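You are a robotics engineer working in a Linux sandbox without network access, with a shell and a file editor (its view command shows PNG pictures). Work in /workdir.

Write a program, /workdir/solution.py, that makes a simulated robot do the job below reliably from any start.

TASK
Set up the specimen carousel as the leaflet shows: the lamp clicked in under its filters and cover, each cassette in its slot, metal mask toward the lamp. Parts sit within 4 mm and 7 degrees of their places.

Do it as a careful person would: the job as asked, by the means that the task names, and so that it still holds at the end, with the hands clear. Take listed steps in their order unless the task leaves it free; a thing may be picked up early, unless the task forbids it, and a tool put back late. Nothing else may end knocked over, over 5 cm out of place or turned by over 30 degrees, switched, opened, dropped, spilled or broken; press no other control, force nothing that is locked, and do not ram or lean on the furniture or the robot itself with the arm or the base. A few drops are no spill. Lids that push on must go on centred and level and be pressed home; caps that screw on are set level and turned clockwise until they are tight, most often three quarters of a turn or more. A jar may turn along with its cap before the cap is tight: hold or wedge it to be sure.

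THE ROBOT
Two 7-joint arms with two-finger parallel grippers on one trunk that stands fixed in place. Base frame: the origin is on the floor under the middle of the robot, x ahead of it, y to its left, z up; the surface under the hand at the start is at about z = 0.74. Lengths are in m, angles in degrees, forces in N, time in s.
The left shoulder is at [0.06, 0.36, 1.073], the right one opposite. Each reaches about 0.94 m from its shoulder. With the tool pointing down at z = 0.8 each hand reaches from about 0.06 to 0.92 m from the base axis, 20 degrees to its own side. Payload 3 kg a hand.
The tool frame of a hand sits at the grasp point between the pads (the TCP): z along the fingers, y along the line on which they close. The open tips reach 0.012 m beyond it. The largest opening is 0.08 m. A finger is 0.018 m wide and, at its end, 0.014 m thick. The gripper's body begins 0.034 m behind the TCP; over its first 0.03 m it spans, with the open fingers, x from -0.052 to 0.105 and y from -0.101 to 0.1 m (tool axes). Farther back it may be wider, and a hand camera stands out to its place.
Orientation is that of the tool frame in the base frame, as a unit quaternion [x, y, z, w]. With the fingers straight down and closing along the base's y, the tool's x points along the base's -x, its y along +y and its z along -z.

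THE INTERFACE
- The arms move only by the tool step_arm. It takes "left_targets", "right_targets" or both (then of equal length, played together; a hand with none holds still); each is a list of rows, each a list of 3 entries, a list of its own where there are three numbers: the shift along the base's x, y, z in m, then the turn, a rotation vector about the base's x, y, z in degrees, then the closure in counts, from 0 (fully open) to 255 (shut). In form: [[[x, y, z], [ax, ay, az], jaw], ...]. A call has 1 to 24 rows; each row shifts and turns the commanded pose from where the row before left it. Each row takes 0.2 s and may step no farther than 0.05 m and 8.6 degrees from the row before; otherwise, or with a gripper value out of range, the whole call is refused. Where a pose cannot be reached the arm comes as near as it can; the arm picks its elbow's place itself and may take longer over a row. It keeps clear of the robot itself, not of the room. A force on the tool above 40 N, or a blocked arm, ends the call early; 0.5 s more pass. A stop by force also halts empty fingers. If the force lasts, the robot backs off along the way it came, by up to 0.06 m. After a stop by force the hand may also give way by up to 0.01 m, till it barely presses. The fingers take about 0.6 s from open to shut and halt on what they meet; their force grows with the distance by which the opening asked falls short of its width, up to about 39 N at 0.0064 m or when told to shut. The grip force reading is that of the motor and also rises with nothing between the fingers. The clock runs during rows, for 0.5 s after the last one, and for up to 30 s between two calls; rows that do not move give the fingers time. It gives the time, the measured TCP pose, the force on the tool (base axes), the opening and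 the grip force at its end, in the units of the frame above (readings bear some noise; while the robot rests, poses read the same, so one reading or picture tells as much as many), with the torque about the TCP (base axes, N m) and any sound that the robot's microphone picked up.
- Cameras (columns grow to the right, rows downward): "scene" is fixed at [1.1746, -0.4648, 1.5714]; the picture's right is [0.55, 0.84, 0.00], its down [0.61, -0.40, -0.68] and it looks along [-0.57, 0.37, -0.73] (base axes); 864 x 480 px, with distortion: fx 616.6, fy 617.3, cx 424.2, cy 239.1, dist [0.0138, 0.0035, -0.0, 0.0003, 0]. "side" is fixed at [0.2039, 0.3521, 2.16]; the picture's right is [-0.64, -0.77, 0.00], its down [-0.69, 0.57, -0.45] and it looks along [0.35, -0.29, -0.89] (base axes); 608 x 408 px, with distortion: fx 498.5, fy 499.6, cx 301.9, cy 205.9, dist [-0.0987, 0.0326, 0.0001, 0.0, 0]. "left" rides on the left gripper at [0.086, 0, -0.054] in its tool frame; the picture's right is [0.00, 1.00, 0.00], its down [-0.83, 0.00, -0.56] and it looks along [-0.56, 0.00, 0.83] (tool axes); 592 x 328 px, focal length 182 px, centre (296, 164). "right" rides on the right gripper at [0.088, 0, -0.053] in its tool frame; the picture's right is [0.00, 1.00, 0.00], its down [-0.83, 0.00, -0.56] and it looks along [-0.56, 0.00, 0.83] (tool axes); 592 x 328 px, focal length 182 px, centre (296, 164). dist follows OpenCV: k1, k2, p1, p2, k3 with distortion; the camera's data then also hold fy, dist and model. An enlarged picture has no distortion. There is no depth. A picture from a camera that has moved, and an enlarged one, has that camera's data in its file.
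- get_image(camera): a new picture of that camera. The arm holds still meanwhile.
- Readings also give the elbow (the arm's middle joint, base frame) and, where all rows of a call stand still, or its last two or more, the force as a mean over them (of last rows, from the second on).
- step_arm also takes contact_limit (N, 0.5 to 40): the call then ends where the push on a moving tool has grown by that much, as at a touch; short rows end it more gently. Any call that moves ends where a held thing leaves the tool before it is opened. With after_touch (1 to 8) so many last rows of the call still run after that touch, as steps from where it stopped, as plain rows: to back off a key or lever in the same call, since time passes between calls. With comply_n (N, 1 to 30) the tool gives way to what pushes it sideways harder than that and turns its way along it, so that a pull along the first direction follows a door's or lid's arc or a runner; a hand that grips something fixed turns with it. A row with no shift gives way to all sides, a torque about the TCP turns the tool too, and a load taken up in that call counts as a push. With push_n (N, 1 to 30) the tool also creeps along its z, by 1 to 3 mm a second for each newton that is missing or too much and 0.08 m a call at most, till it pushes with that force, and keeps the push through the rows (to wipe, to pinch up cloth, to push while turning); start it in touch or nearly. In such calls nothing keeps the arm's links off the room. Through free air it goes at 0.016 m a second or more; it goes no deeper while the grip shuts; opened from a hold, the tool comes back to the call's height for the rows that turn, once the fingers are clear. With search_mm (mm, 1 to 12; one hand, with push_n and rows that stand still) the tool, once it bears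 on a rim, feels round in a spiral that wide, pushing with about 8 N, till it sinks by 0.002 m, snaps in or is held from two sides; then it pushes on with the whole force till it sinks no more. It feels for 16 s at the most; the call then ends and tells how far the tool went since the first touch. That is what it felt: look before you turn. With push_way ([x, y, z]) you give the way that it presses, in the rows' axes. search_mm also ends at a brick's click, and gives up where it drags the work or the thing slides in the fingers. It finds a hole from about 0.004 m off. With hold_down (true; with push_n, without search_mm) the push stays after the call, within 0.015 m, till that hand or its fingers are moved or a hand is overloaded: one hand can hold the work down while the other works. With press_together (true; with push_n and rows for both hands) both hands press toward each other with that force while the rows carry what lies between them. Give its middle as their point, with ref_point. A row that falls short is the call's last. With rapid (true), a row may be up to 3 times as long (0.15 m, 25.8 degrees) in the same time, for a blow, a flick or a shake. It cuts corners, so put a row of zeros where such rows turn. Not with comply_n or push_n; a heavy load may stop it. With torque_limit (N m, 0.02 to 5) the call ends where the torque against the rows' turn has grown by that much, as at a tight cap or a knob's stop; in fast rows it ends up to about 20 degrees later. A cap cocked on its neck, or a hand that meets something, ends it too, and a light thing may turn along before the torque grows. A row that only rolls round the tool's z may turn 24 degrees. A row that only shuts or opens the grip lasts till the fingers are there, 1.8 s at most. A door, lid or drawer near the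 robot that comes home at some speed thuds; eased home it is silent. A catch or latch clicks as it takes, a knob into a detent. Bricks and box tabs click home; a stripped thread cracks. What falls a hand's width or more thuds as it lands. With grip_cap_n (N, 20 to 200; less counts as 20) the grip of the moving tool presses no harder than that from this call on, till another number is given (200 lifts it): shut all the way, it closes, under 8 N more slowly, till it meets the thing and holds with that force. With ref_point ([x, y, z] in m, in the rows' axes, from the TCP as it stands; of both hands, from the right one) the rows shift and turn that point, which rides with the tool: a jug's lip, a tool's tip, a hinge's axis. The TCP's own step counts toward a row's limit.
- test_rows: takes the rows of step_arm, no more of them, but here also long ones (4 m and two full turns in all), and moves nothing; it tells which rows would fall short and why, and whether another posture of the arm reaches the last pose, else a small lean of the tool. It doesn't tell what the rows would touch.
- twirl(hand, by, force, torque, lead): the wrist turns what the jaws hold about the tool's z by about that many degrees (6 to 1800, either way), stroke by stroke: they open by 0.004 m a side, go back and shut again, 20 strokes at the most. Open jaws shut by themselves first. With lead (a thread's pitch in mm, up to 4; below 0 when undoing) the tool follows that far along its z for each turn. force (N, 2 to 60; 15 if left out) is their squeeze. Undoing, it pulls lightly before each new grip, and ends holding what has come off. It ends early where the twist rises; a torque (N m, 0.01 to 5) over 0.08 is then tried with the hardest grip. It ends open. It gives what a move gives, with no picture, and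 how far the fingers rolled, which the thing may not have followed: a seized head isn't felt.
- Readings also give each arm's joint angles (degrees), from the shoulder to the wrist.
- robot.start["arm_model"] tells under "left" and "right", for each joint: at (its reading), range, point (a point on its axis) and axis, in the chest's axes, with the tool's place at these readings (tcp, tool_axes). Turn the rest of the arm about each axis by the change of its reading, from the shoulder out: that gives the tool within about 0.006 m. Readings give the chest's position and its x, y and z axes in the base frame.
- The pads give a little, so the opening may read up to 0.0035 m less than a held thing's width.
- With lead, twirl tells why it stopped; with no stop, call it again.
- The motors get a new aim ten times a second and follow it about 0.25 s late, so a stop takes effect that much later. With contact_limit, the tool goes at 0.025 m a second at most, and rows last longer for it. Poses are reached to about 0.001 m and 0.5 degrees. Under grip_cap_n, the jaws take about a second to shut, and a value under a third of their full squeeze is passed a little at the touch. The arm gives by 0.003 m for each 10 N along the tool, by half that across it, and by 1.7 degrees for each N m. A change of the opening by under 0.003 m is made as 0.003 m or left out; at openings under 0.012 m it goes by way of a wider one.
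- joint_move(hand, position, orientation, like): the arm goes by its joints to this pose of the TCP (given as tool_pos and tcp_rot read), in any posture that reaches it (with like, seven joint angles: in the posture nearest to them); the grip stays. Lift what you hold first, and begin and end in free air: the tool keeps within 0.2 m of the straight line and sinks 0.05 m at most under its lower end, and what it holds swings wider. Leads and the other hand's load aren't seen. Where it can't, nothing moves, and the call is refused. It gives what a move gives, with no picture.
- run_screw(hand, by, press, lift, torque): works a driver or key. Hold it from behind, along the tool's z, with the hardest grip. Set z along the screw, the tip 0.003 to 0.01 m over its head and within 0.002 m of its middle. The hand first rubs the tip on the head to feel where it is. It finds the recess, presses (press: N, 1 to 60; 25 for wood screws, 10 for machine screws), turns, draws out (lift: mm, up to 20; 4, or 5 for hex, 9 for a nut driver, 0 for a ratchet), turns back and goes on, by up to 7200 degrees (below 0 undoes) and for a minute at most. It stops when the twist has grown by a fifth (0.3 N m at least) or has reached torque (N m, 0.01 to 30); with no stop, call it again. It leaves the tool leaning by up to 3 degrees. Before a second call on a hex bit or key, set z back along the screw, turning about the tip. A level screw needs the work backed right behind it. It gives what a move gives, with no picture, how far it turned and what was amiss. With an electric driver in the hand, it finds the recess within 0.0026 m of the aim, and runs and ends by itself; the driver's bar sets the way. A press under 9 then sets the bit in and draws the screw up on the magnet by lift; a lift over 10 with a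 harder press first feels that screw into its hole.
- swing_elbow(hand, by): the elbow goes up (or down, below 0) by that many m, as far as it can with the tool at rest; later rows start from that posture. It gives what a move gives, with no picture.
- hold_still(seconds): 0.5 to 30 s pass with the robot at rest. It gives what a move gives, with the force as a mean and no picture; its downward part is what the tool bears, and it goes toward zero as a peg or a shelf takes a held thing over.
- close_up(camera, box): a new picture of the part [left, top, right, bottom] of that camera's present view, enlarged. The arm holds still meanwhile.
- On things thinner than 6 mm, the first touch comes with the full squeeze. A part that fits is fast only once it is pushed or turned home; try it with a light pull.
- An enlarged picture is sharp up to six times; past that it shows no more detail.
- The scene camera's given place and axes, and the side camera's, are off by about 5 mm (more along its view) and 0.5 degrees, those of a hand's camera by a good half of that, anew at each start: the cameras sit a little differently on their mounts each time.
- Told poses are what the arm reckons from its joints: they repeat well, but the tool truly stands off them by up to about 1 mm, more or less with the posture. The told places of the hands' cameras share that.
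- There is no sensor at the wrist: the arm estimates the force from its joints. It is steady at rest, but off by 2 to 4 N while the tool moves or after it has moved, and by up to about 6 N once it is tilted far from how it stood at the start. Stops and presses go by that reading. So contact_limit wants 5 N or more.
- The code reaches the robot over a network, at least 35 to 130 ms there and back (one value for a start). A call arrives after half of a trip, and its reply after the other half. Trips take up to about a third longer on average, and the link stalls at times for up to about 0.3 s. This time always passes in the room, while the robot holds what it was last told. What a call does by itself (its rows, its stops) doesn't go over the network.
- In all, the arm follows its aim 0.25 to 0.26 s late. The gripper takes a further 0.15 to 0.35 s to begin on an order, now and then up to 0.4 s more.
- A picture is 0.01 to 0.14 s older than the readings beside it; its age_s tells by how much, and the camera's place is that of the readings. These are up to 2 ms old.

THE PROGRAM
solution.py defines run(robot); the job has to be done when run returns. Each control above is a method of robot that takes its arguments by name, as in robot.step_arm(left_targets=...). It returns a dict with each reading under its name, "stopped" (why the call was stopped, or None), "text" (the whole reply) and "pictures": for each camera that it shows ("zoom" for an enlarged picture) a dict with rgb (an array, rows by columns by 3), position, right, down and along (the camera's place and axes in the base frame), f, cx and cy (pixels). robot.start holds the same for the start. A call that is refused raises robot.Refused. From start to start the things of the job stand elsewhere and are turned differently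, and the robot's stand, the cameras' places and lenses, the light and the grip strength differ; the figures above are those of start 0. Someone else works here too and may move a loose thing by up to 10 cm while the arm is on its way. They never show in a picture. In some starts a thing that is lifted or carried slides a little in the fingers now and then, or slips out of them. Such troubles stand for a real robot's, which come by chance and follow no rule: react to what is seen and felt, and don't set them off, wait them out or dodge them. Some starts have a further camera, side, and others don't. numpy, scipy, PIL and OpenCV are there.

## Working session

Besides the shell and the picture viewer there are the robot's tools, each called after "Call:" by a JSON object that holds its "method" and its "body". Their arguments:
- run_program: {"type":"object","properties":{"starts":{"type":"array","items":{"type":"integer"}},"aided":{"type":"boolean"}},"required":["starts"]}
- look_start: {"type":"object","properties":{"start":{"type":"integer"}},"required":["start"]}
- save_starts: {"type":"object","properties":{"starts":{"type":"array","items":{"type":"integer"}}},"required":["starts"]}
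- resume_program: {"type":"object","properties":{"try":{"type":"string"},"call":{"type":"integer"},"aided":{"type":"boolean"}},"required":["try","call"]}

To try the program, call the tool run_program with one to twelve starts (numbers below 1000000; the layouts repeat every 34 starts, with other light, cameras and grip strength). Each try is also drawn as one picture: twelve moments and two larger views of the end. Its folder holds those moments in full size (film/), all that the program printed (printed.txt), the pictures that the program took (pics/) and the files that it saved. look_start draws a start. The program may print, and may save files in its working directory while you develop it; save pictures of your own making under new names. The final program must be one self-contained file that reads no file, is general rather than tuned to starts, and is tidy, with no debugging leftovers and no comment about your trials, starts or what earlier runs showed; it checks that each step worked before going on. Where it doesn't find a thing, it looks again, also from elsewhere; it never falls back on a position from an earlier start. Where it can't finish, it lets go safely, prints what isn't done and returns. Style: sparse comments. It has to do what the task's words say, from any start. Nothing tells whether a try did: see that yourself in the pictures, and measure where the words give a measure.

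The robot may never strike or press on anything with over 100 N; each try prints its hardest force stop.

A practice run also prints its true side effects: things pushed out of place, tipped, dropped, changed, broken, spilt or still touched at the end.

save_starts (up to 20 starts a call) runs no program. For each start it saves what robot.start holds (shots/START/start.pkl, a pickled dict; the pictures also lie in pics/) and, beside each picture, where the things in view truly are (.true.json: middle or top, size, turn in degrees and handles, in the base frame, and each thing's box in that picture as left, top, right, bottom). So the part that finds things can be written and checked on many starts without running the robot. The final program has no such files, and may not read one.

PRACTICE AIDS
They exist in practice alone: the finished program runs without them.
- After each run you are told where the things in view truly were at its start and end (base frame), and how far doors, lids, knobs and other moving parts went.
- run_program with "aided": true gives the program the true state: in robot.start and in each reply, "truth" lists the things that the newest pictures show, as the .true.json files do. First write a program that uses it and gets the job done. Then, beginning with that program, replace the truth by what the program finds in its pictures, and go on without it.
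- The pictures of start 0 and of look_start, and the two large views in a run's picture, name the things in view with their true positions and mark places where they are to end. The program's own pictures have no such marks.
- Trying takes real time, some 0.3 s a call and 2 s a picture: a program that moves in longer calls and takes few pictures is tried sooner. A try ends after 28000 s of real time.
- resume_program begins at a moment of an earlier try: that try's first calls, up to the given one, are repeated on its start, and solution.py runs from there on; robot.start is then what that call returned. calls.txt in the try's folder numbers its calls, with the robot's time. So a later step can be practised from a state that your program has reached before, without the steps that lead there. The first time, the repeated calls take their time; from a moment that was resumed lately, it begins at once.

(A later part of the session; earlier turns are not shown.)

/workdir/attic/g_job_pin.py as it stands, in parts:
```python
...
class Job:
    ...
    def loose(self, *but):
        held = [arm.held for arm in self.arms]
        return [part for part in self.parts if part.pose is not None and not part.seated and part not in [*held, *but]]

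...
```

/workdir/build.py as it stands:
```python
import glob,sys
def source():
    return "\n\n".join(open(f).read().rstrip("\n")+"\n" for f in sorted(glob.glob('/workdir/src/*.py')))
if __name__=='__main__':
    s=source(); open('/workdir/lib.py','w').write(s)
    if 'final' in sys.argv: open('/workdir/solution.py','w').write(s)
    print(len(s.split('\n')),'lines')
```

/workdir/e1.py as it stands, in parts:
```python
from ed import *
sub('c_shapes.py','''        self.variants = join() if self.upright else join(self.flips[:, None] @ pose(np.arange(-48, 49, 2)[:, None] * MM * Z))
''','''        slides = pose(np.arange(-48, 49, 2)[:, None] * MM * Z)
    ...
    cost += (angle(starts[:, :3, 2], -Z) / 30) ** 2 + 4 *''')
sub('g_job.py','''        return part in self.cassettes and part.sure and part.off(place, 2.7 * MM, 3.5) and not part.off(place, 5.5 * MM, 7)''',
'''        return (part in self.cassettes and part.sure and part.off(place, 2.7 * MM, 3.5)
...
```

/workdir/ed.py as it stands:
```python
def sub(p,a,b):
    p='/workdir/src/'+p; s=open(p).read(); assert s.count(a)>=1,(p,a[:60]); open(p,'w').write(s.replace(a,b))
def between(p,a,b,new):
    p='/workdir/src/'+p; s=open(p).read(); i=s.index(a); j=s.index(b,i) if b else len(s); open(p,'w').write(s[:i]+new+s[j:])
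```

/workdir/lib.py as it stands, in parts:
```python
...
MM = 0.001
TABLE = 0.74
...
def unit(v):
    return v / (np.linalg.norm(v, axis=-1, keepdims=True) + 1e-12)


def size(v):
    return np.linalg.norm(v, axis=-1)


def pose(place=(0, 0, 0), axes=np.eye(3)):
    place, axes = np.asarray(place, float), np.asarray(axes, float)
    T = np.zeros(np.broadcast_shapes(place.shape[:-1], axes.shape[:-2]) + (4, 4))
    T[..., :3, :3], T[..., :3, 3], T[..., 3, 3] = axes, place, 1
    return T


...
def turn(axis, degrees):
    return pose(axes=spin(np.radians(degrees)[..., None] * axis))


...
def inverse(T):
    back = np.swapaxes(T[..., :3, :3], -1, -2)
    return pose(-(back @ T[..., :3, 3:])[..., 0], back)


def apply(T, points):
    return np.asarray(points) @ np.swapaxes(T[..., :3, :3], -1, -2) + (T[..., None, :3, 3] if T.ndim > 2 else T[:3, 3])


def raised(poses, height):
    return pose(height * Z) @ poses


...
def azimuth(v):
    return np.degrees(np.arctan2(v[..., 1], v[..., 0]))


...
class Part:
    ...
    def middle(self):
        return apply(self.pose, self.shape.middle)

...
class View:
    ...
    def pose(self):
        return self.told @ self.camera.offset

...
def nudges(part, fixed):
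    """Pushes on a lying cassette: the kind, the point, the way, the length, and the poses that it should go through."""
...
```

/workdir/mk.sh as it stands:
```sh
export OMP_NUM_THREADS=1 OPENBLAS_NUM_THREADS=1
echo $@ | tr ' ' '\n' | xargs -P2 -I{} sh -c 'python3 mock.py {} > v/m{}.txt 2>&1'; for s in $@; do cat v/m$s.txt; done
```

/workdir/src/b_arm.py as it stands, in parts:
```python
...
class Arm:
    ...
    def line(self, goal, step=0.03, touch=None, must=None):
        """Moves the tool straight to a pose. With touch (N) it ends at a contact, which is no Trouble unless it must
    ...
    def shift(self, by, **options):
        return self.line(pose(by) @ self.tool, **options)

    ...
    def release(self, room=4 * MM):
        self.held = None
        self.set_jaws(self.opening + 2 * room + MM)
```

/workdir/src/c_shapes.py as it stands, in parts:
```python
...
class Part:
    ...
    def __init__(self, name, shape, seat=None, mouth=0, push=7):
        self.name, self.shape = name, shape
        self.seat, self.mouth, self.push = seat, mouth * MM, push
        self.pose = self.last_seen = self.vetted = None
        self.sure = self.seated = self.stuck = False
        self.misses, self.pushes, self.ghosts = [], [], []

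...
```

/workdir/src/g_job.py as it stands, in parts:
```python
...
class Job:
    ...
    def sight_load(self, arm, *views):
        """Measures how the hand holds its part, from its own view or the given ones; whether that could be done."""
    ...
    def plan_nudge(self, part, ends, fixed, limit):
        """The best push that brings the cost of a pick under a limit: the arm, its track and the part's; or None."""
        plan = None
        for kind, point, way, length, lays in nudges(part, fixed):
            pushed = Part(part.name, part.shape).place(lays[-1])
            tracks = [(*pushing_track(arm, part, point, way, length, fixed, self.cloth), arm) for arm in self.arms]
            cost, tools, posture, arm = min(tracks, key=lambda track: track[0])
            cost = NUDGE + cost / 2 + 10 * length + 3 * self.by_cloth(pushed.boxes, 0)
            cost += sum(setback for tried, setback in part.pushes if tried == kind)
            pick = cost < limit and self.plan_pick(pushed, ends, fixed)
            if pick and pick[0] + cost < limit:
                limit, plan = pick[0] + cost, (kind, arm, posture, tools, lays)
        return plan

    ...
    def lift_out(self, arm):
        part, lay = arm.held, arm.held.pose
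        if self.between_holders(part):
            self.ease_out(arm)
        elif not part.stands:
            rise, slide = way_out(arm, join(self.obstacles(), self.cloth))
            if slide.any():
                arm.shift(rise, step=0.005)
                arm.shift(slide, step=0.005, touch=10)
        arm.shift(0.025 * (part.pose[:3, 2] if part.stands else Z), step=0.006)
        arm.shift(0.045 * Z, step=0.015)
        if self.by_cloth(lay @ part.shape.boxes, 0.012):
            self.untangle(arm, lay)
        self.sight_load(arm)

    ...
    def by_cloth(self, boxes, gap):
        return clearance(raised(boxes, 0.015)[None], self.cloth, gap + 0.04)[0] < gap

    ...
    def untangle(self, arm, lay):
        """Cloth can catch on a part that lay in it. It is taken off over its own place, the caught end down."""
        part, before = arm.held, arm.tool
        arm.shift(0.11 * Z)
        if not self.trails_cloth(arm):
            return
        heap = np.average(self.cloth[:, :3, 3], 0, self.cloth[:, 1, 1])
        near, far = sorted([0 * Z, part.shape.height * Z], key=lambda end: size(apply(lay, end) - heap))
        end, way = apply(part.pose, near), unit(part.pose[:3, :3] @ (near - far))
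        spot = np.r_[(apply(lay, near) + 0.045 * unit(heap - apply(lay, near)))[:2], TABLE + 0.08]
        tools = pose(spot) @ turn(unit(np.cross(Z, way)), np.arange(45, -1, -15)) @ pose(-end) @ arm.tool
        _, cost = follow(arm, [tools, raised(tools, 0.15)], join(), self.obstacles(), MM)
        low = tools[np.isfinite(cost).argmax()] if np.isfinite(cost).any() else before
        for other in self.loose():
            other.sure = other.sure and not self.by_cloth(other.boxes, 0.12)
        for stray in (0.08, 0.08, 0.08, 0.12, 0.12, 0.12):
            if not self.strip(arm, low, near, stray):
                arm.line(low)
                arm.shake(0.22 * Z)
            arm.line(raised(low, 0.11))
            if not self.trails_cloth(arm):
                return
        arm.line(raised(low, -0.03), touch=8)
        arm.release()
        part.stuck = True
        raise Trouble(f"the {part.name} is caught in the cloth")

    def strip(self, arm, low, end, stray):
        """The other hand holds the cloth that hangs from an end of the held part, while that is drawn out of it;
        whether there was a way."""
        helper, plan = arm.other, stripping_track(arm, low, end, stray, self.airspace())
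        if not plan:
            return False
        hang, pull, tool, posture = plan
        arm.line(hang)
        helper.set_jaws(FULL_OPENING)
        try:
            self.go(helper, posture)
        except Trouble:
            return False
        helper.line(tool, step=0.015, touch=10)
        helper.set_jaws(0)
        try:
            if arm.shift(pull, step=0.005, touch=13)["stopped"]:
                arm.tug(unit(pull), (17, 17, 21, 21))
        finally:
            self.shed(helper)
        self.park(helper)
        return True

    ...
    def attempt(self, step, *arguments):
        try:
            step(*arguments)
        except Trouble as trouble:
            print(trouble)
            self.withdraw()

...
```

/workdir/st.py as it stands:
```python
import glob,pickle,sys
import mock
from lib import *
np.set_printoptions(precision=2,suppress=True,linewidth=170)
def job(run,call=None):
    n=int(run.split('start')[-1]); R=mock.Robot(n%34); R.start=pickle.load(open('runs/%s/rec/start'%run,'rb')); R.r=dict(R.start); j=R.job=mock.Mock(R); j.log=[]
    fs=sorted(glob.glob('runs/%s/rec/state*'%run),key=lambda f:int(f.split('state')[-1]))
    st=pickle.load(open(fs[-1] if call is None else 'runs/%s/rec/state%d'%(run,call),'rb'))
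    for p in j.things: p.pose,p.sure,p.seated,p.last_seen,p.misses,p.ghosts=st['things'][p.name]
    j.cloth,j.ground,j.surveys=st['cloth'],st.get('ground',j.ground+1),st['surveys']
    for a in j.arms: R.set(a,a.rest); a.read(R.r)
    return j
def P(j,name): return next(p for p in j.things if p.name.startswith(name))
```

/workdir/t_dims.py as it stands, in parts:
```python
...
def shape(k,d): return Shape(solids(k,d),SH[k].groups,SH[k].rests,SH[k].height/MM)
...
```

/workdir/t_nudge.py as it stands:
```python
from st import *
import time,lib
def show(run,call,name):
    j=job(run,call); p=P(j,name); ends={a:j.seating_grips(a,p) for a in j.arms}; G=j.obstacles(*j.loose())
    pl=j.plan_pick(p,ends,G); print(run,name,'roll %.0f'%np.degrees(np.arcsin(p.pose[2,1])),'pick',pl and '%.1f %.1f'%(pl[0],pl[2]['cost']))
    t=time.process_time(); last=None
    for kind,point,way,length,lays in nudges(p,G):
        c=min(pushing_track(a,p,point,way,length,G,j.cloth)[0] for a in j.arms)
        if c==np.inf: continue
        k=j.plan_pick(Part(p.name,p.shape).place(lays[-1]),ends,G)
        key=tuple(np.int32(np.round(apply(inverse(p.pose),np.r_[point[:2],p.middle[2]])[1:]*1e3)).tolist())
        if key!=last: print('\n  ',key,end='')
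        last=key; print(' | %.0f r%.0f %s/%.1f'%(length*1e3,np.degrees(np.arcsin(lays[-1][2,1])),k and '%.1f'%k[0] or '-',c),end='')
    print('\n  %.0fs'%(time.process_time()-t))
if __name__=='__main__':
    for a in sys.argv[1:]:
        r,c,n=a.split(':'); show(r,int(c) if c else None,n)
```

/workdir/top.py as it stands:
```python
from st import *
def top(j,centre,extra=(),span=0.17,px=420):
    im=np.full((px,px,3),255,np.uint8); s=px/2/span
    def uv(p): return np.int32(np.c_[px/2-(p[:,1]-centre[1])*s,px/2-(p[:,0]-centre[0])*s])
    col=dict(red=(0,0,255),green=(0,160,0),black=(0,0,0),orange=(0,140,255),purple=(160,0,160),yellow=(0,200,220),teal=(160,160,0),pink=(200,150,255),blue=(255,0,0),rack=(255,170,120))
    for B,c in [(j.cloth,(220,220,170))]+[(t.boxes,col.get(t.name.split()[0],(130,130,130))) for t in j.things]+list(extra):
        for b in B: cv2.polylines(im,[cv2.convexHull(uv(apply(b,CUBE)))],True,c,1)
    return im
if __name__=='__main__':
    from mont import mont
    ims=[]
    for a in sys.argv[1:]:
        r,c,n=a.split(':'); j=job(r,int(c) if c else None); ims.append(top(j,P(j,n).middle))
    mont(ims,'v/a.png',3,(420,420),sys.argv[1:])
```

```bash
cd /workdir && python3 - <<'E'
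from ed import *
sub('c_shapes.py','self.misses, self.pushes, self.ghosts = [], [], []','self.misses, self.pushes, self.ghosts, self.snags = [], [], [], []')
sub('g_job.py','''        if self.by_cloth(lay @ part.shape.boxes, 0.012):
''','''        if self.by_cloth(lay @ part.shape.boxes, 0.1 if part.snags else 0.012):
''')
sub('g_job.py','''        """Cloth can catch on a part that lay in it. It is taken off over its own place, the caught end down."""
        part, before = arm.held, arm.tool
''','''        """Cloth can catch on a part that lay in it. It is taken off over its own place, the caught end down.
        A part that begins to slide out of the fingers is laid back, to be gripped anew."""
        part, before, hold = arm.held, arm.tool, inverse(arm.grip)
''')
sub('g_job.py','''        spot = np.r_[(apply(lay, near) + 0.045 * unit(heap - apply(lay, near)))[:2], TABLE + 0.08]
        tools = pose(spot) @ turn(''','''        part.snags.append(np.r_[(apply(lay, near) + 0.045 * unit(heap - apply(lay, near)))[:2], TABLE + 0.08])
        tools = pose(part.snags[0]) @ turn(''')
sub('g_job.py','''        arm.line(raised(low, -0.03), touch=8)
        arm.release()
        part.stuck = True
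''','''            if self.sight_load(arm) and abs((inverse(arm.grip) - hold)[2, 3]) > 5 * MM:
                break
        arm.line(raised(before, 0.03))
        arm.shift(-0.1 * Z, step=0.005, touch=6)
        arm.release()
        part.sure, part.stuck = False, len(part.snags) > 2
''')
sub('g_job.py','(17, 17, 21, 21)','(17, 17, 20)')
E
python3 build.py; python3 top.py 046_start173:89:purple 046_start173:894:purple; python3 t_nudge.py 046_start173:89:purple 046_start173:894:purple
```

```text
2382 lines
046_start173 purple roll 21 pick None

   (-14, 4) | 15 r18 11.1/3.1
   (-17, 58) | 15 r0 9.5/3.6
   (-18, 86) | 15 r18 -/3.7
   (-14, 111) | 15 r12 13.4/3.5 | 30 r0 10.1/3.8
   (13, 4) | 15 r18 -/1.9 | 30 r18 -/2.7 | 45 r18 15.8/2.7
   (16, 30) | 15 r12 -/2.1
   (15, 86) | 15 r-18 12.8/3.0 | 30 r6 12.0/3.7
   (9, 111) | 15 r18 -/1.7 | 30 r12 8.5/2.2
   (0, 0) | 15 r18 -/1.8 | 30 r18 -/1.8 | 45 r18 -/1.8 | 60 r6 -/1.8 | 75 r6 -/1.8
   (-2, 112) | 15 r18 -/2.3 | 30 r18 -/2.3 | 45 r18 -/2.3 | 60 r18 -/2.4 | 75 r18 -/2.4
  11s
046_start173 purple roll -1 pick None

   (19, 30) | 15 r0 -/4.4
   (0, 0) | 15 r0 -/2.7 | 30 r0 -/2.8 | 45 r0 -/3.9
  10s
```

View /workdir/v/a.png

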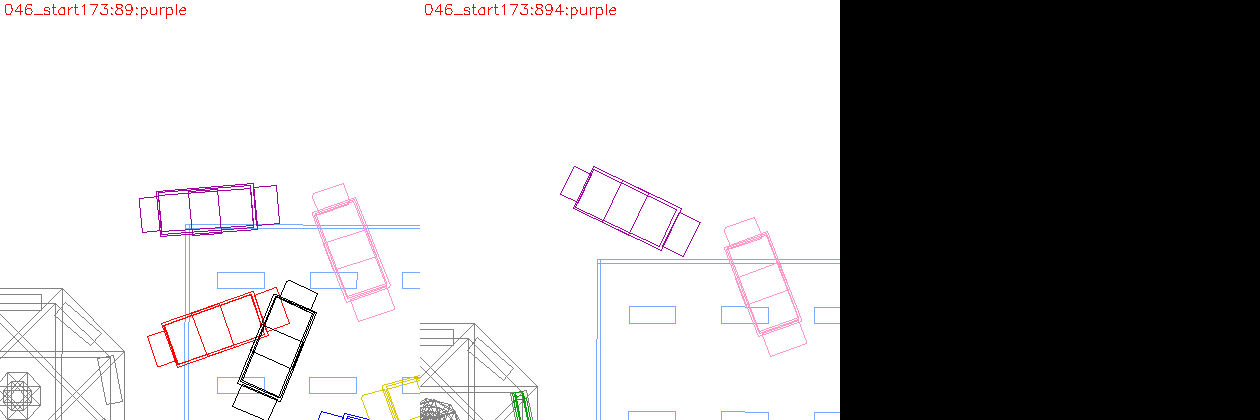

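```bash
cd /workdir && sed -n 1,108p src/b_arm.py; sed -n 108,163p src/c_shapes.py; sed -n 168,200p src/c_shapes.py
```

```text
# ---------------------------------------------------------------- the arms

FULL_OPENING = 0.08
TIP = 12 * MM
PALM = join(box(20, 103, (-100, -34)), box((-52, -28), 16, (-88, -44)), box((71, 110), 13, (-88, -49)),
            box((25, 85), 6, (-98, -70)))
WRIST = join(box(50, 50, (-275, -100)), turn(Z, 45) @ box(95, 45, (-150, -100)))
TABLE_TOP = box((100, 1400), 1200, (0, 1000 * TABLE))


def fingers(opening, stroke=0):
    y = opening / 2 / MM
    one = join(box(9, (y - stroke / MM, y + 14.2), (-5, 12)), box(10, (y + 9, y + 21), (-14, -5)),
               box(10.5, (y + 13, y + 27), (-34, -14)))
    return join(one, turn(Z, 180) @ one)


def hand_boxes(opening):
    return join(fingers(opening), PALM)


class Chain:
    """Kinematics of one arm."""

    def __init__(self, model, chest):
        self.zero = np.radians(model["at"])
        self.low, self.high = np.radians(np.array(model["range"]) + [6, -6]).T
        self.low[3] = np.radians(38)
        self.points = apply(chest, model["point"])
        self.axes = unit(np.array(model["axis"]) @ chest[:3, :3].T)
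        self.tool = chest @ pose(model["tcp"], aligned(model["tool_axes"][2], model["tool_axes"][0]))
        self.skew = np.array([np.cross(np.eye(3), a) for a in self.axes])
        self.shunned = []

    def forward(self, q):
        """Tool poses, and the points and axes of the joints, for postures q (n, 7)."""
        R, shift = np.eye(3)[None], np.zeros((1, 3))
        points, axes = np.empty((2, len(q), 7, 3))
        for j, K in enumerate(self.skew):
            points[:, j], axes[:, j] = R @ self.points[j] + shift, R @ self.axes[j]
            a = (q[:, j] - self.zero[j])[:, None, None]
            R = R @ (np.eye(3) + np.sin(a) * K + (1 - np.cos(a)) * (K @ K))
            shift = points[:, j] - R @ self.points[j]
        return pose(shift, R) @ self.tool, points, axes

    def solve(self, goals, near=None):
        """Postures for the tool poses, and which of them reach. With near, they follow on from those."""
        if near is None:
            q = np.radians([0., 10, 0, 115, 0, 55, 0])[None].repeat(len(goals), 0)
            q[:, 0] = np.radians(azimuth(goals[:, :3, 3] - 0.2 * goals[:, :3, 2] - self.points[0])) * self.axes[0, 2]
        else:
            q = np.array(np.broadcast_to(near, (len(goals), 7)))
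        free = np.ones_like(q)
        middle = (self.low[6] + self.high[6]) / 2
        for step in range(0 if near is None else 22, 40):
            tool, points, axes = self.forward(q)
            D = goals[:, :3, :3] @ np.swapaxes(tool[:, :3, :3], 1, 2)
            axis = (D - np.swapaxes(D, 1, 2))[:, [2, 0, 1], [1, 2, 0]]
            swing = unit(axis) * np.arctan2(size(axis), np.trace(D, axis1=1, axis2=2) - 1)[:, None]
            error = np.c_[goals[:, :3, 3] - tool[:, :3, 3], 0.3 * swing]
            if step == 0:
                q[:, 6] = (swing * axes[:, 6]).sum(1)
                continue
            J = np.concatenate([np.cross(axes, tool[:, None, :3, 3] - points), 0.3 * axes], 2)
            Jw = J * free[..., None]
            pull = -q * [0, 0, 0.4, 0, 0.05, 0, 0] * free * (step < 22)
            gain = np.linalg.solve(np.swapaxes(J, 1, 2) @ Jw + 2e-4 * np.eye(6),
                                   (error - (J * pull[..., None]).sum(1))[..., None])
            move = pull + (Jw @ gain)[..., 0]
            q = q + move / np.maximum(1, np.abs(move).max(1, keepdims=True) / 0.35)
            wrapped = (q[:, 6] - middle + np.pi) % (2 * np.pi) + middle - np.pi
            free = np.where((q < self.low) | (q > self.high), 0.01, 1.0)
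            q = np.clip(q, self.low, self.high)
            if step < 14:
                q[:, 6], free[:, 6] = wrapped, 1
        return q, size(error) < 0.4 * MM

    def beyond(self, tools):
        """Which tool poses put the wrist too far from the shoulder."""
        ways = self.points[1] - tools[:, :3, 3] + 0.207 * tools[:, :3, 2]
        along = (ways * tools[:, :3, 2]).sum(1)
        return np.hypot(along, size(np.cross(ways, tools[:, :3, 2])) - 0.088) > 0.717

    def strain(self, q):
        """Grows near the joints' limits, a straight elbow, an elbow swung far out, and postures that have failed."""
        room = np.degrees(np.minimum(q - self.low, self.high - q))
        return ((np.maximum(0, 1 - room / 15) ** 2).sum(-1) + 0.5 * q[..., 2] ** 2
                + sum(2 * np.exp(-size((q - failed) / 0.3) ** 2) for failed in self.shunned))

    def limbs(self, q):
        tool, points, axes = self.forward(q)

        def limb(a, b, across, half):
            axes_ = aligned(b - a, across)
            extent = np.stack(np.broadcast_arrays(*half, size(b - a) / 2 + 0.055), -1)
            return pose((a + b) / 2, axes_ * extent[:, None])[:, None]

        return np.concatenate([tool[:, None] @ WRIST,
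                               limb(points[:, 1], points[:, 3], axes[:, 3], (0.09, 0.07)),
                               limb(points[:, 3], points[:, 5], axes[:, 5], (0.09, 0.06)),
                               limb(points[:, 5], tool[:, :3, 3] - 0.207 * tool[:, :3, 2], axes[:, 5], (0.06, 0.06))],
                              1)


class Arm:
    """One arm with its gripper: its readings, its moves, and what it holds."""


FREE = spread(8, 10)
NEARBY = spread(1.5, 3)
SEATED = spread(0.7, (1, 2.5, 1.5))
UPRIGHT = spread((10, 10, 0.1), (0.02, 0.02, 10))
LEVEL = spread((10, 10, 0.8), (0.2, 0.2, 10))
FROM_ABOVE = pose(axes=aligned(-Z, X))
GRIP = [("tool", float, (4, 4)), ("width", float), ("spare", float), ("cost", float), ("seats", bool)]
ROUND = dict.fromkeys(range(0, 180, 30), 0)
TOP_LEANS = {0: 0, -10: 0.15, 10: 0.15, -20: 0.5, 20: 0.5, -30: 1.5, 30: 1.5}
SIDE_LEANS = {side * (90 + lean): (lean / 28) ** 2 for side in (-1, 1) for lean in (-45, -30, -15, 0, 15, 30)}


def grips(width, heights, depths, leans, turns, seats=False, thickness=0):
    """Ways to hold a part across its axis, the tips going some mm past it. Each choice is given with its cost.
    On a flat part of that thickness, the tips have only so much to spare."""
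    choices = np.array(list(itertools.product(*[c.items() for c in (heights, depths, leans, turns, {0: 0, 180: 0})])))
    height, depth, lean, about, flip = choices[..., 0].T
    found = np.zeros(len(choices), GRIP)
    found["spare"] = np.minimum(6, depth + thickness / 2 - 1.5 if thickness else 6) * MM
    depth = depth + (thickness > 0) * width / 2 * np.abs(np.sin(np.radians(about)))
    found["tool"] = (turn(Z, about) @ pose(height[:, None] * MM * Z) @ turn(Y, lean) @ FROM_ABOVE @ turn(Z, flip)
                     @ pose((depth[:, None] * MM - TIP) * Z))
    found["width"], found["cost"], found["seats"] = width * MM, choices[..., 1].sum(1), seats
    return found


class Shape:
    """Solids for the fine fit, and groups of spots for the search; the first group's paint gives it away.

    A way to rest is its share, the tilt of the z axis, the roll about it and their spread (degrees), and the least and
    greatest height of the middle (mm).
    """

    def __init__(self, solids, groups, rests, height, holds=(), is_round=False):
        self.boxes = join(*[s.boxes for s in solids])
        self.edges = np.concatenate([s.edges for s in solids])
        self.crease = np.concatenate([s.crease for s in solids])
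        self.paints = np.concatenate([np.full(len(s.edges), s.paint) for s in solids])
        self.painted = [(s.paint, s.boxes) for s in solids]
        self.groups, self.rests, self.height = groups, rests, height * MM
        self.telling = [row for group in groups for row in group if row[0] == groups[0][0][0]]
        self.middle = Z * self.height / 2
        self.flips = pose(self.middle) @ turn(np.r_[[Z], np.eye(3)], np.array([0, 180, 180, 180])) @ pose(-self.middle)
        self.corners = apply(self.boxes, CUBE).reshape(-1, 3)
        self.radius = size(self.corners - self.middle).max()
        self.grips = np.concatenate([np.zeros(0, GRIP)] + [
            found[clearance(found["tool"][:, None] @ hand_boxes(found["width"][0] + 3 * MM), self.boxes) > 0]
            for found in holds])
        self.is_round, self.upright, self.reversible = is_round, len(rests) == 1, False
        self.leeway = UPRIGHT if self.upright else FREE
        self.play = spread(0.4, (2, 4, 1)) if is_round else spread((2, 0.5, 2), (5, 4, 3))
        slides = pose(np.arange(-48, 49, 2)[:, None] * MM * Z)
        self.variants = join() if self.upright else join(self.flips[:, None] @ slides)
        self.standing, self.guises, self.underlay, self.push_points = self, [self], 0, []
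def cassette_shape(colour):
    solids = [block("metal", 2.8, 15.5, (0.5, 19.2)), block("metal", 2.8, 18.75, (19.2, 97.7)),
              block(colour, (2.8, 3.3), 16.9, (22, 96.5)), block(colour, (-3.3, -2.8), 16.9, (22, 96.5)),
              block("metal", (2.8, 5.25), 18.75, (48.2, 71.6)), block(colour, 5.45, 12.8, (96.5, 112))]
    back, front = -X, X
    faces = [[spots(colour, back, -3.3, (-13, 13), z), spots(colour, front, 3.3, (-13, 13), z)]
             for z in ((25, 34, 43), (75, 83, 92))]
    faces += [[spots(colour, back, -3.3, (-10, 10), (52, 68)), spots("metal", front, 5.3, (-10, 10), (52, 68))]]
    groups = faces + [[spots("metal", back, -2.8, y, (25, 47, 69, 92)), spots("metal", front, 2.8, y, (26, 42, 75, 92)),
                       spots("metal", np.sign(y) * Y, 0, y, (25, 47, 69, 92))] for y in (-18, 18)]
    groups += [[spots(colour, 0 * X, 0, (-9, 9), (100, 109))],
               [spots("metal", back, -2.8, (-11, 11), (3, 18)), spots("metal", front, 2.8, (-11, 11), (3, 18))]]
    tab = [[spots(colour, Z, (-3, 3), (-10, 0, 10), 112)], [spots("metal", Z, 0, (-16.5, 16.5), 97.7)]]
    if colour != "blue":
        groups += [[spots("no " + colour, side, 3.3 * side[0], y, z) for side in (back, front)
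                    for y, z in (((-17, 17), 104), (0, (12, 118)))]]
        tab += [[spots("no " + colour, Z, 0, (-22, 22), 112)]]
    depths, rolls = {-0.5: 2.5, 1.5: 1, 3.5: 0.3, 7: 0}, {0: 0, -10: 0.5, 10: 0.5, -20: 1.5, 20: 1.5}
    holds = [grips(25.6, {106.5: 0}, {5.5 - abs(lean) / 15: 0}, {lean: cost}, {0: 0}, seats=True)
             for lean, cost in TOP_LEANS.items()]
    heights = {z: ((z - 50) / 35) ** 2 for z in range(23, 96, 9)}
    holds += [grips(37.5, heights, depths, SIDE_LEANS, rolls, thickness=5.6),
              grips(31, {2: 2.5, 8: 1.5}, depths, SIDE_LEANS, rolls, thickness=5.6),
              grips(25.6, {109: 1.5}, {-2: 2, 1: 0.5, 4: 0}, SIDE_LEANS, rolls, thickness=10),
              grips(6.6, {32: 1, 84: 1}, {-6: 0, -10: 1}, SIDE_LEANS, {90: 0})]
    rests = [(0.68, 90, 0, 9, 6, 28), (0.22, 55, 0, 30, 15, 70), (0.1, 90, 90, 9, 18, 28)]
    shape = Shape(solids, groups, rests, 112, holds)
    if colour == "blue":
        shape.guises.append(Shape(solids, groups[3:] + faces, rests, 112))  # on a blue tray its metal tells
    top = block(colour, 5.45, 12.8, (96.5, 112), spacing=1.5)
    shape.standing = Shape(solids[1:-1] + [top], tab + faces, [(1, 0, 0, 0, 57, 62)], 112)
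    shape.standing.leeway, shape.standing.variants = spread((10, 10, 3), (3, 3, 10)), shape.flips[[0, 3]]
    shape.guises.append(shape.standing)
```

```bash
cd /workdir && grep -h -A2 "PUSH" runs/022_start3/log.txt | cut -c1-170 | grep -v stock; python3 - <<'E'
from ed import *
sub('g_job.py','''        plan = None
        for kind, point, way, length, lays in nudges(part, fixed):
''','''        def far_out(thing):
            return max(0.8, min(size((thing.middle - arm.chain.points[1])[:2]) for arm in self.arms))

        plan = None
        for kind, point, way, length, lays in nudges(part, fixed):
''')
sub('g_job.py','''            cost += sum(setback for tried''','''            cost += 400 * max(0, far_out(pushed) - far_out(part))
            cost += sum(setback for tried''')
E
python3 build.py; cat > solution.py <<'E'
import sys; sys.path.insert(0,'/workdir')
import dev
def f(j,robot):
    p=next(p for p in j.parts if p.name.startswith('purple'))
    for k in range(3):
        j.attempt(j.move,p,[j.carousel])
        if p.sure and p.middle[0]<0.7: break
def run(robot): dev.run(robot,state=('046_start173',89),job=f)
E
```

```text
 101.9   PUSH #84 right purple cassette roll 22 [ 14.3  25.1 116.7] [-12.5 -32.7   0.4] lean 20 rack [ 734.7 -311.2  750.1]
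 139.1     look_for purple cassette off 4 mm 3 deg roll 13 err [-0.1 -0.2 -0.7] tilt 92.1/92 yaw 0.2 rack [ 734.7 -310.7  750.2]
--
 163.9   PUSH #127 right purple cassette roll 13 [ -2.5 -30.    8.1] [ 4.6 19.5  0.2] lean 20 rack [ 734.7 -310.7  750.2]
 192.7     look_for purple cassette off 11 mm 17 deg roll 20 err [ 1.8 -0.5 -1.4] tilt 94.9/94 yaw -0.9 rack [ 734.7 -310.9  750.3]
--
 221.7   PUSH #169 right purple cassette roll 20 [ -7.7 -31.2  56. ] [ 6.9 18.8  0.6] lean 20 rack [ 734.7 -310.9  750.3]
 250.7     look_for purple cassette off 4 mm 2 deg roll -1 err [ 0.1 -0.4  0.1] tilt 90.4/90 yaw -0.3 rack [ 732.8 -310.8  750.3]
2386 lines
```

Call:
{"method": "resume_program", "body": {"try": "046_start173", "call": 89, "aided": true}}

```text
start 173: the program ran to its end; ended at 191 s after 73 calls; force stops 0; side effects: none; picture: runs/053_start173/film.png
truly, at the start (base frame, m): specimen carousel middle [0.725, -0.055, 0.769], turned -90.0 degrees; panel cassette middle [0.763, -0.264, 0.761], turned 67.0 degrees; swatch cassette middle [0.781, -0.217, 0.753], turned -161.0 degrees; swatch cassette middle [0.65, -0.235, 0.801], turned -90.0 degrees; swatch cassette middle [0.727, -0.391, 0.765], turned -159.0 degrees; swatch cassette middle [0.876, -0.211, 0.752], turned -175.0 degrees; swatch cassette middle [0.739, -0.442, 0.757], turned -130.0 degrees; swatch cassette middle [0.685, -0.351, 0.755], turned -14.0 degrees; swatch cassette middle [0.842, -0.326, 0.76], turned 111.0 degrees; swatch cassette middle [0.589, -0.425, 0.752], turned 29.0 degrees; narrow filter middle [0.783, 0.078, 0.787], turned 13.0 degrees; wide filter middle [0.559, 0.226, 0.796], turned -100.0 degrees; lamp cover middle [0.776, 0.235, 0.759],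 turned -87.0 degrees; xenon lamp middle [0.742, 0.29, 0.791], turned -88.0 degrees; parts tray middle [0.735, -0.31, 0.75], turned -90.0 degrees; teal t-shirt middle [0.779, -0.547, 0.77], its own corners (two of the hem, then the upper outer ends) [[0.79, -0.578, 0.748], [0.797, -0.552, 0.741], [0.867, -0.488, 0.741], [0.679, -0.573, 0.742]], the middle of its top edge [0.762, -0.503, 0.742], 22% lying open
truly, at the end (base frame, m): specimen carousel middle [0.725, -0.055, 0.769], turned -90.0 degrees; panel cassette middle [0.763, -0.264, 0.761], turned 67.0 degrees; swatch cassette middle [0.781, -0.217, 0.753], turned -161.0 degrees; swatch cassette middle [0.65, -0.235, 0.801], turned -90.0 degrees; swatch cassette middle [0.727, -0.391, 0.765], turned -159.0 degrees; swatch cassette middle [0.419, 0.03, 0.746], turned -151.0 degrees; swatch cassette middle [0.739, -0.442, 0.757], turned -130.0 degrees; swatch cassette middle [0.685, -0.35, 0.755], turned -14.0 degrees; swatch cassette middle [0.842, -0.326, 0.76], turned 111.0 degrees; swatch cassette middle [0.588, -0.426, 0.752], turned 28.0 degrees; narrow filter middle [0.783, 0.078, 0.787], turned 13.0 degrees; wide filter middle [0.559, 0.226, 0.796], turned -100.0 degrees; lamp cover middle [0.776, 0.235, 0.759], turned -87.0 degrees; xenon lamp middle [0.742, 0.29, 0.791], turned -88.0 degrees; parts tray middle [0.714, 0.234, 0.749], turned -88.0 degrees
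```

```bash
cd /workdir && cut -c1-170 runs/053_start173/log.txt
```

```text
  72.9 MOVE #0 purple cassette ['carousel']
 106.2   1 sight purple s0.67 q0.74/0.74 n146 moved 0.7 1.4 err [ 1.  -0.3 -0. ] tilt 87.3/88 yaw -0.1 
 106.2   PUSH #8 right purple cassette roll 22 [ -6.8 -25.8 112.1] [ 7.2 18.7 -0.3] lean 29 rack [ 735.  -310.4  750.2]
 139.3 stock  cloth 25
 139.3     look_for purple cassette off 15 mm 25 deg roll 13 err [ 1.   0.  -0.6] tilt 84.4/85 yaw -0.3 rack [ 735.1 -310.1  750.2]
 146.9   3 sight purple s0.76 q0.64/0.64 n192 moved 0.6 0.3 err [ 0.7 -0.5 -0.6] tilt 84.5/85 yaw -0.3 
 146.9   close_on #56 right purple cassette cost 4.0 w 26 open 37 tip [  2.7  -0.5 107.4] z [ 8.5 -1.5 -5. ]
 173.3   4 sight purple s0.88 q0.68/0.67 n376 moved 0.1 0.3 err [ 0.8 -0.5 -0.5] tilt 84.4/85 yaw -0.3 
 177.7     grasp right 25.2/25.6 True
 180.7   5 sight_load purple s0.74 q0.58/0.58 n162 moved 7.2 11.5 err [ 0.5 -0.7  0.2] tilt 92.9/93 yaw -0.1 
 183.8   6 sight_load purple s0.74 q0.52/0.52 n161 moved 0.7 1.9 err [-0.1  0.1  0.4] tilt 90.6/90 yaw -0.1 
 191.3   7 sight purple s0.76 q0.61/0.61 n171 moved 2.4 1.4 err [ 0.7 -0.2 -0.2] tilt 89.5/89 yaw 0.4 
 191.3   put_down True
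```

```bash
cd /workdir; ls -d runs/*start{31,65,99,133,167} 2>/dev/null; grep -n "def rack_shape" -A16 src/c_shapes.py; python3 - <<'E'
from st import *
j=job('023_start31',435); p=P(j,'black'); L=inverse(j.rack.pose)@p.pose
print(L[:3,:3],apply(L,np.outer([0,0.019,0.056,0.098,0.112],Z))*1e3, j.rack.pose[:3,3],azimuth(j.rack.pose[:3,0]),p.middle,azimuth(p.pose[:3,2]))
print([(q.name,q.middle.round(3)) for q in j.loose()], j.carousel.middle)
E
python3 top.py 023_start31:435:black; grep -n "def pin" -A32 attic/g_job_pin.py attic/f_plan_pin.py | cut -d- -f3- | cut -c1-150
```

```text
runs/023_start31
runs/024_start31
runs/026_start31
runs/027_start31
runs/028_start31
runs/029_start31
runs/030_start31
runs/031_start65
273:def rack_shape():
274-    solids = [block("blue", 120, 130, (0, 8), spacing=6)]
275-    solids += [block("blue", 19, 6.5, (19, 20)).moved(T) for T in RACK_SLOTS]
276-    sides = [[(x, y) for y in range(-110, 111, 44)] for x in (-114, 114)]
277-    sides += [[(x, y) for x in range(-100, 101, 40)] for y in (-124, 124)]
278-    groups = [[spots("blue", 0 * X, x, y, 5) for side in sides for x, y in side]]
279-    groups += [[spots("metal", 0 * X, x * 1.11, y * 1.1, 3) for x, y in side] for side in sides]
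280-    shape = Shape(solids, groups, [(1, 0, 0, 0, 10, 10)], 20)
281-    rims = [turn(Z, a) @ box(x, (y - 3, y), (0, 9)) for a, x, y in ((0, 120, 130), (90, 130, 120), (180, 120, 130),
282-                                                                    (270, 130, 120))]
283-    shape.boxes = join(box(120, 130, (0, 5)), *rims, *[T @ box(19, 6.6, (5, 20)) for T in RACK_SLOTS])
284-    shape.painted, shape.underlay = [], 1 + len(rims)
285-    return shape
286-
287-
288-def leaflet_shape():
289-    board = pose((0, -96.5 * MM, 0)) @ turn(X, 60)
[[ 0.02 -1.    0.  ]
 [-0.01  0.    1.  ]
 [-1.   -0.02 -0.01]] [[ -37.4  -142.99   14.05]
 [ -37.38 -123.99   13.94]
 [ -37.35  -86.99   13.72]
 [ -37.32  -44.99   13.47]
 [ -37.31  -31.     13.39]] [ 0.69 -0.16  0.74] -89.91059955509542 [ 0.6  -0.12  0.75] 0.04506082358301626
[('black cassette', array([ 0.6 , -0.12,  0.75])), ('orange cassette', array([ 0.79, -0.22,  0.76])), ('purple cassette', array([0.42, 0.03, 0.74])), ('yellow cassette', array([ 0.72, -0.12,  0.76])), ('teal cassette', array([ 0.47, -0.21,  0.74])), ('pink cassette', array([ 0.39, -0.12,  0.75])), ('blue cassette', array([ 0.81, -0.03,  0.75]))] [0.71 0.12 0.77]
attic/g_job_pin.py:448:    def pin(self, arm, points, path):
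        """Holds a thing down at one of the points, clear of the other hand's path; whether that could be done."""
        puller = arm.other
        postures = puller.chain.solve(path, puller.q)[0]
        plan = pinning_track(arm, points, self.obstacles(), join(*puller.boxes(postures)))
        if not plan:
            return False
        tool, posture = plan
        arm.set_jaws(0)
        self.go(arm, posture)
        arm.line(raised(tool, 8 * MM), step=0.005, touch=10)
        arm.line(raised(tool, -4 * MM), step=0.004, touch=8)
        arm.pause(10, push_n=25, push_way=[0, 0, -1], hold_down=True)
        return True

    def by_cloth(self, boxes, gap):
        return clearance(raised(boxes, 0.015)[None], self.cloth, 0.05)[0] < gap

    def trails_cloth(self, arm):
        """Whether the other hand, looking from the side, sees cloth hang from the held part."""
        below = apply(arm.held.pose, arm.held.shape.corners)
        below[:, 2] = below[:, 2].min() - 0.025
        towards = azimuth(below[0] - (0.45, -0.15 * arm.side, 0))
        if not any(self.face(arm.other, below.mean(0), towards + by, 75, distance, 34)
                   for distance in (0.45, 0.6) for by in (0, 25, -25)):
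            return False
        view = self.look(arm.other, below.mean(0) + CUBE * (0.1, 0.1, 0.05))
        across = below.mean(0) + np.arange(-0.08, 0.08, MM)[:, None] * view.pose[:3, 0]
        return (MATCH[PAINT["teal"], colour_codes(view.colours(view.project(across)[None]))] > 0.5).sum() > 8

    def untangle(self, arm, lay):
        """Cloth can catch on a part that lay in it. It is shaken off over its own place, the caught end down."""
        part, low, before = arm.held, None, arm.tool

attic/f_plan_pin.py:163:def pinning_track(arm, points, fixed, other):
    """How shut fingers best press down on one of the points (the first are preferred) beside the other arm's boxes:
    the tool's pose there and the posture before it; or None."""
    axes = leaning(0, (15, 30, 45))
    skin = apply(axes, FINGERTIPS)
    lowest = skin[np.arange(len(axes)), skin[..., 2].argmin(1)] * (0.5, 0.5, 1)
    tools = join(pose(points[:, None] - lowest) @ axes)
    cost = np.repeat(np.linspace(0, 4, len(points)), len(axes)) + (angle(tools[:, :3, 2], -Z) / 40) ** 2
    some = np.flatnonzero(~arm.chain.beyond(tools))
    for boxes, rigid, back in ((other, join(PALM, WRIST), 0), (fixed, hand_boxes(0), 0), (fixed, hand_boxes(0), 0.03)):
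        some = some[clearance(backed(raised(tools[some], 8 * MM), back)[:, None] @ rigid, boxes, 6 * MM) > 5 * MM]
    some = some[np.argsort(cost[some])][::len(some) // 400 + 1]
    if not len(some):
        return None
    above = raised(tools[some], 8 * MM)
    postures, strain = follow(arm, [above, raised(backed(above, 0.05), 0.015)], hand_boxes(0), join(fixed, other), 4 * MM)
    cost = cost[some] + strain + travel(arm, postures[:, -1])
    return (tools[some[cost.argmin()]], postures[cost.argmin(), -1]) if np.isfinite(cost).any() else None


def covers(other, part):
    """Whether the other thing would be lifted along with the part."""
    lifted = raised(part.pose, np.array([[4], [8], [14], [22], [35], [50]]) * MM)[:, None] @ part.shape.boxes
    return clearance(lifted, other.boxes).min() < -2.5 * MM and other.middle[2] > part.middle[2] - 8 * MM


def seat_tracks(arm, part, holds, place, fixed):
    """For each way to hold a part: how it is best turned at its place, the postures from there up, and the cost."""
    turns = part.shape.turns
    tools = join(place @ turns @ holds[:, None])
    heights = np.arange(0.045, 0.2, 0.005)
    clear = clearance(raised(place, heights[:, None])[:, None] @ part.shape.boxes, fixed) > 0.022
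    width = part.shape.grips["width"][0]
```

View /workdir/v/a.png

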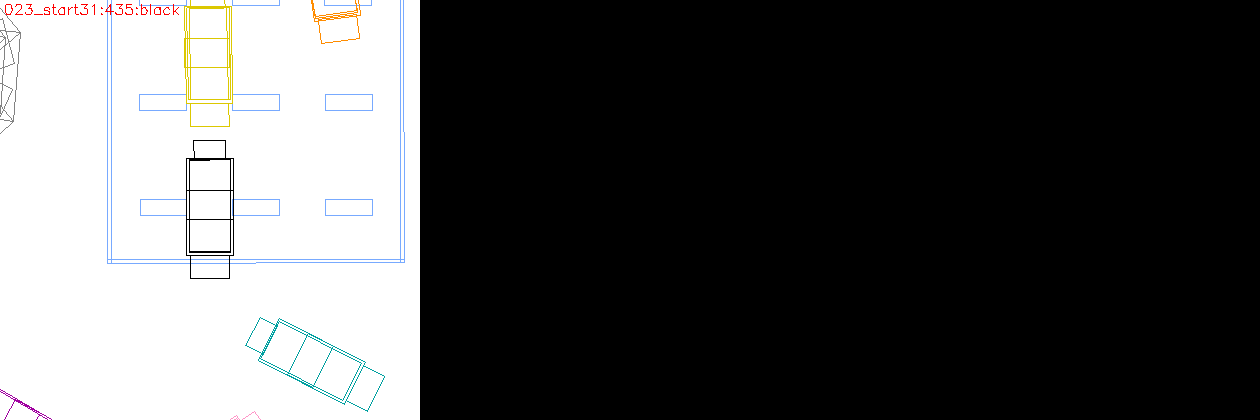

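```bash
cd /workdir && cat > solution.py <<'E'
import sys; sys.path.insert(0,'/workdir')
import dev
def run(robot): dev.run(robot,cap=14)
E
python3 build.py; timeout 500 sh mk.sh 5 2>&1 | tail -3
```

```text
2386 lines
5 sim 529 cpu 23 calls 315 jm 90 lamp:L. narrow:L. wide:L. cover:L. green:L. red:R>. black:R. orange:R. purple:R. yellow:L>. teal:R. pink:R>. blue:R>. [The carousel is set up.]
```

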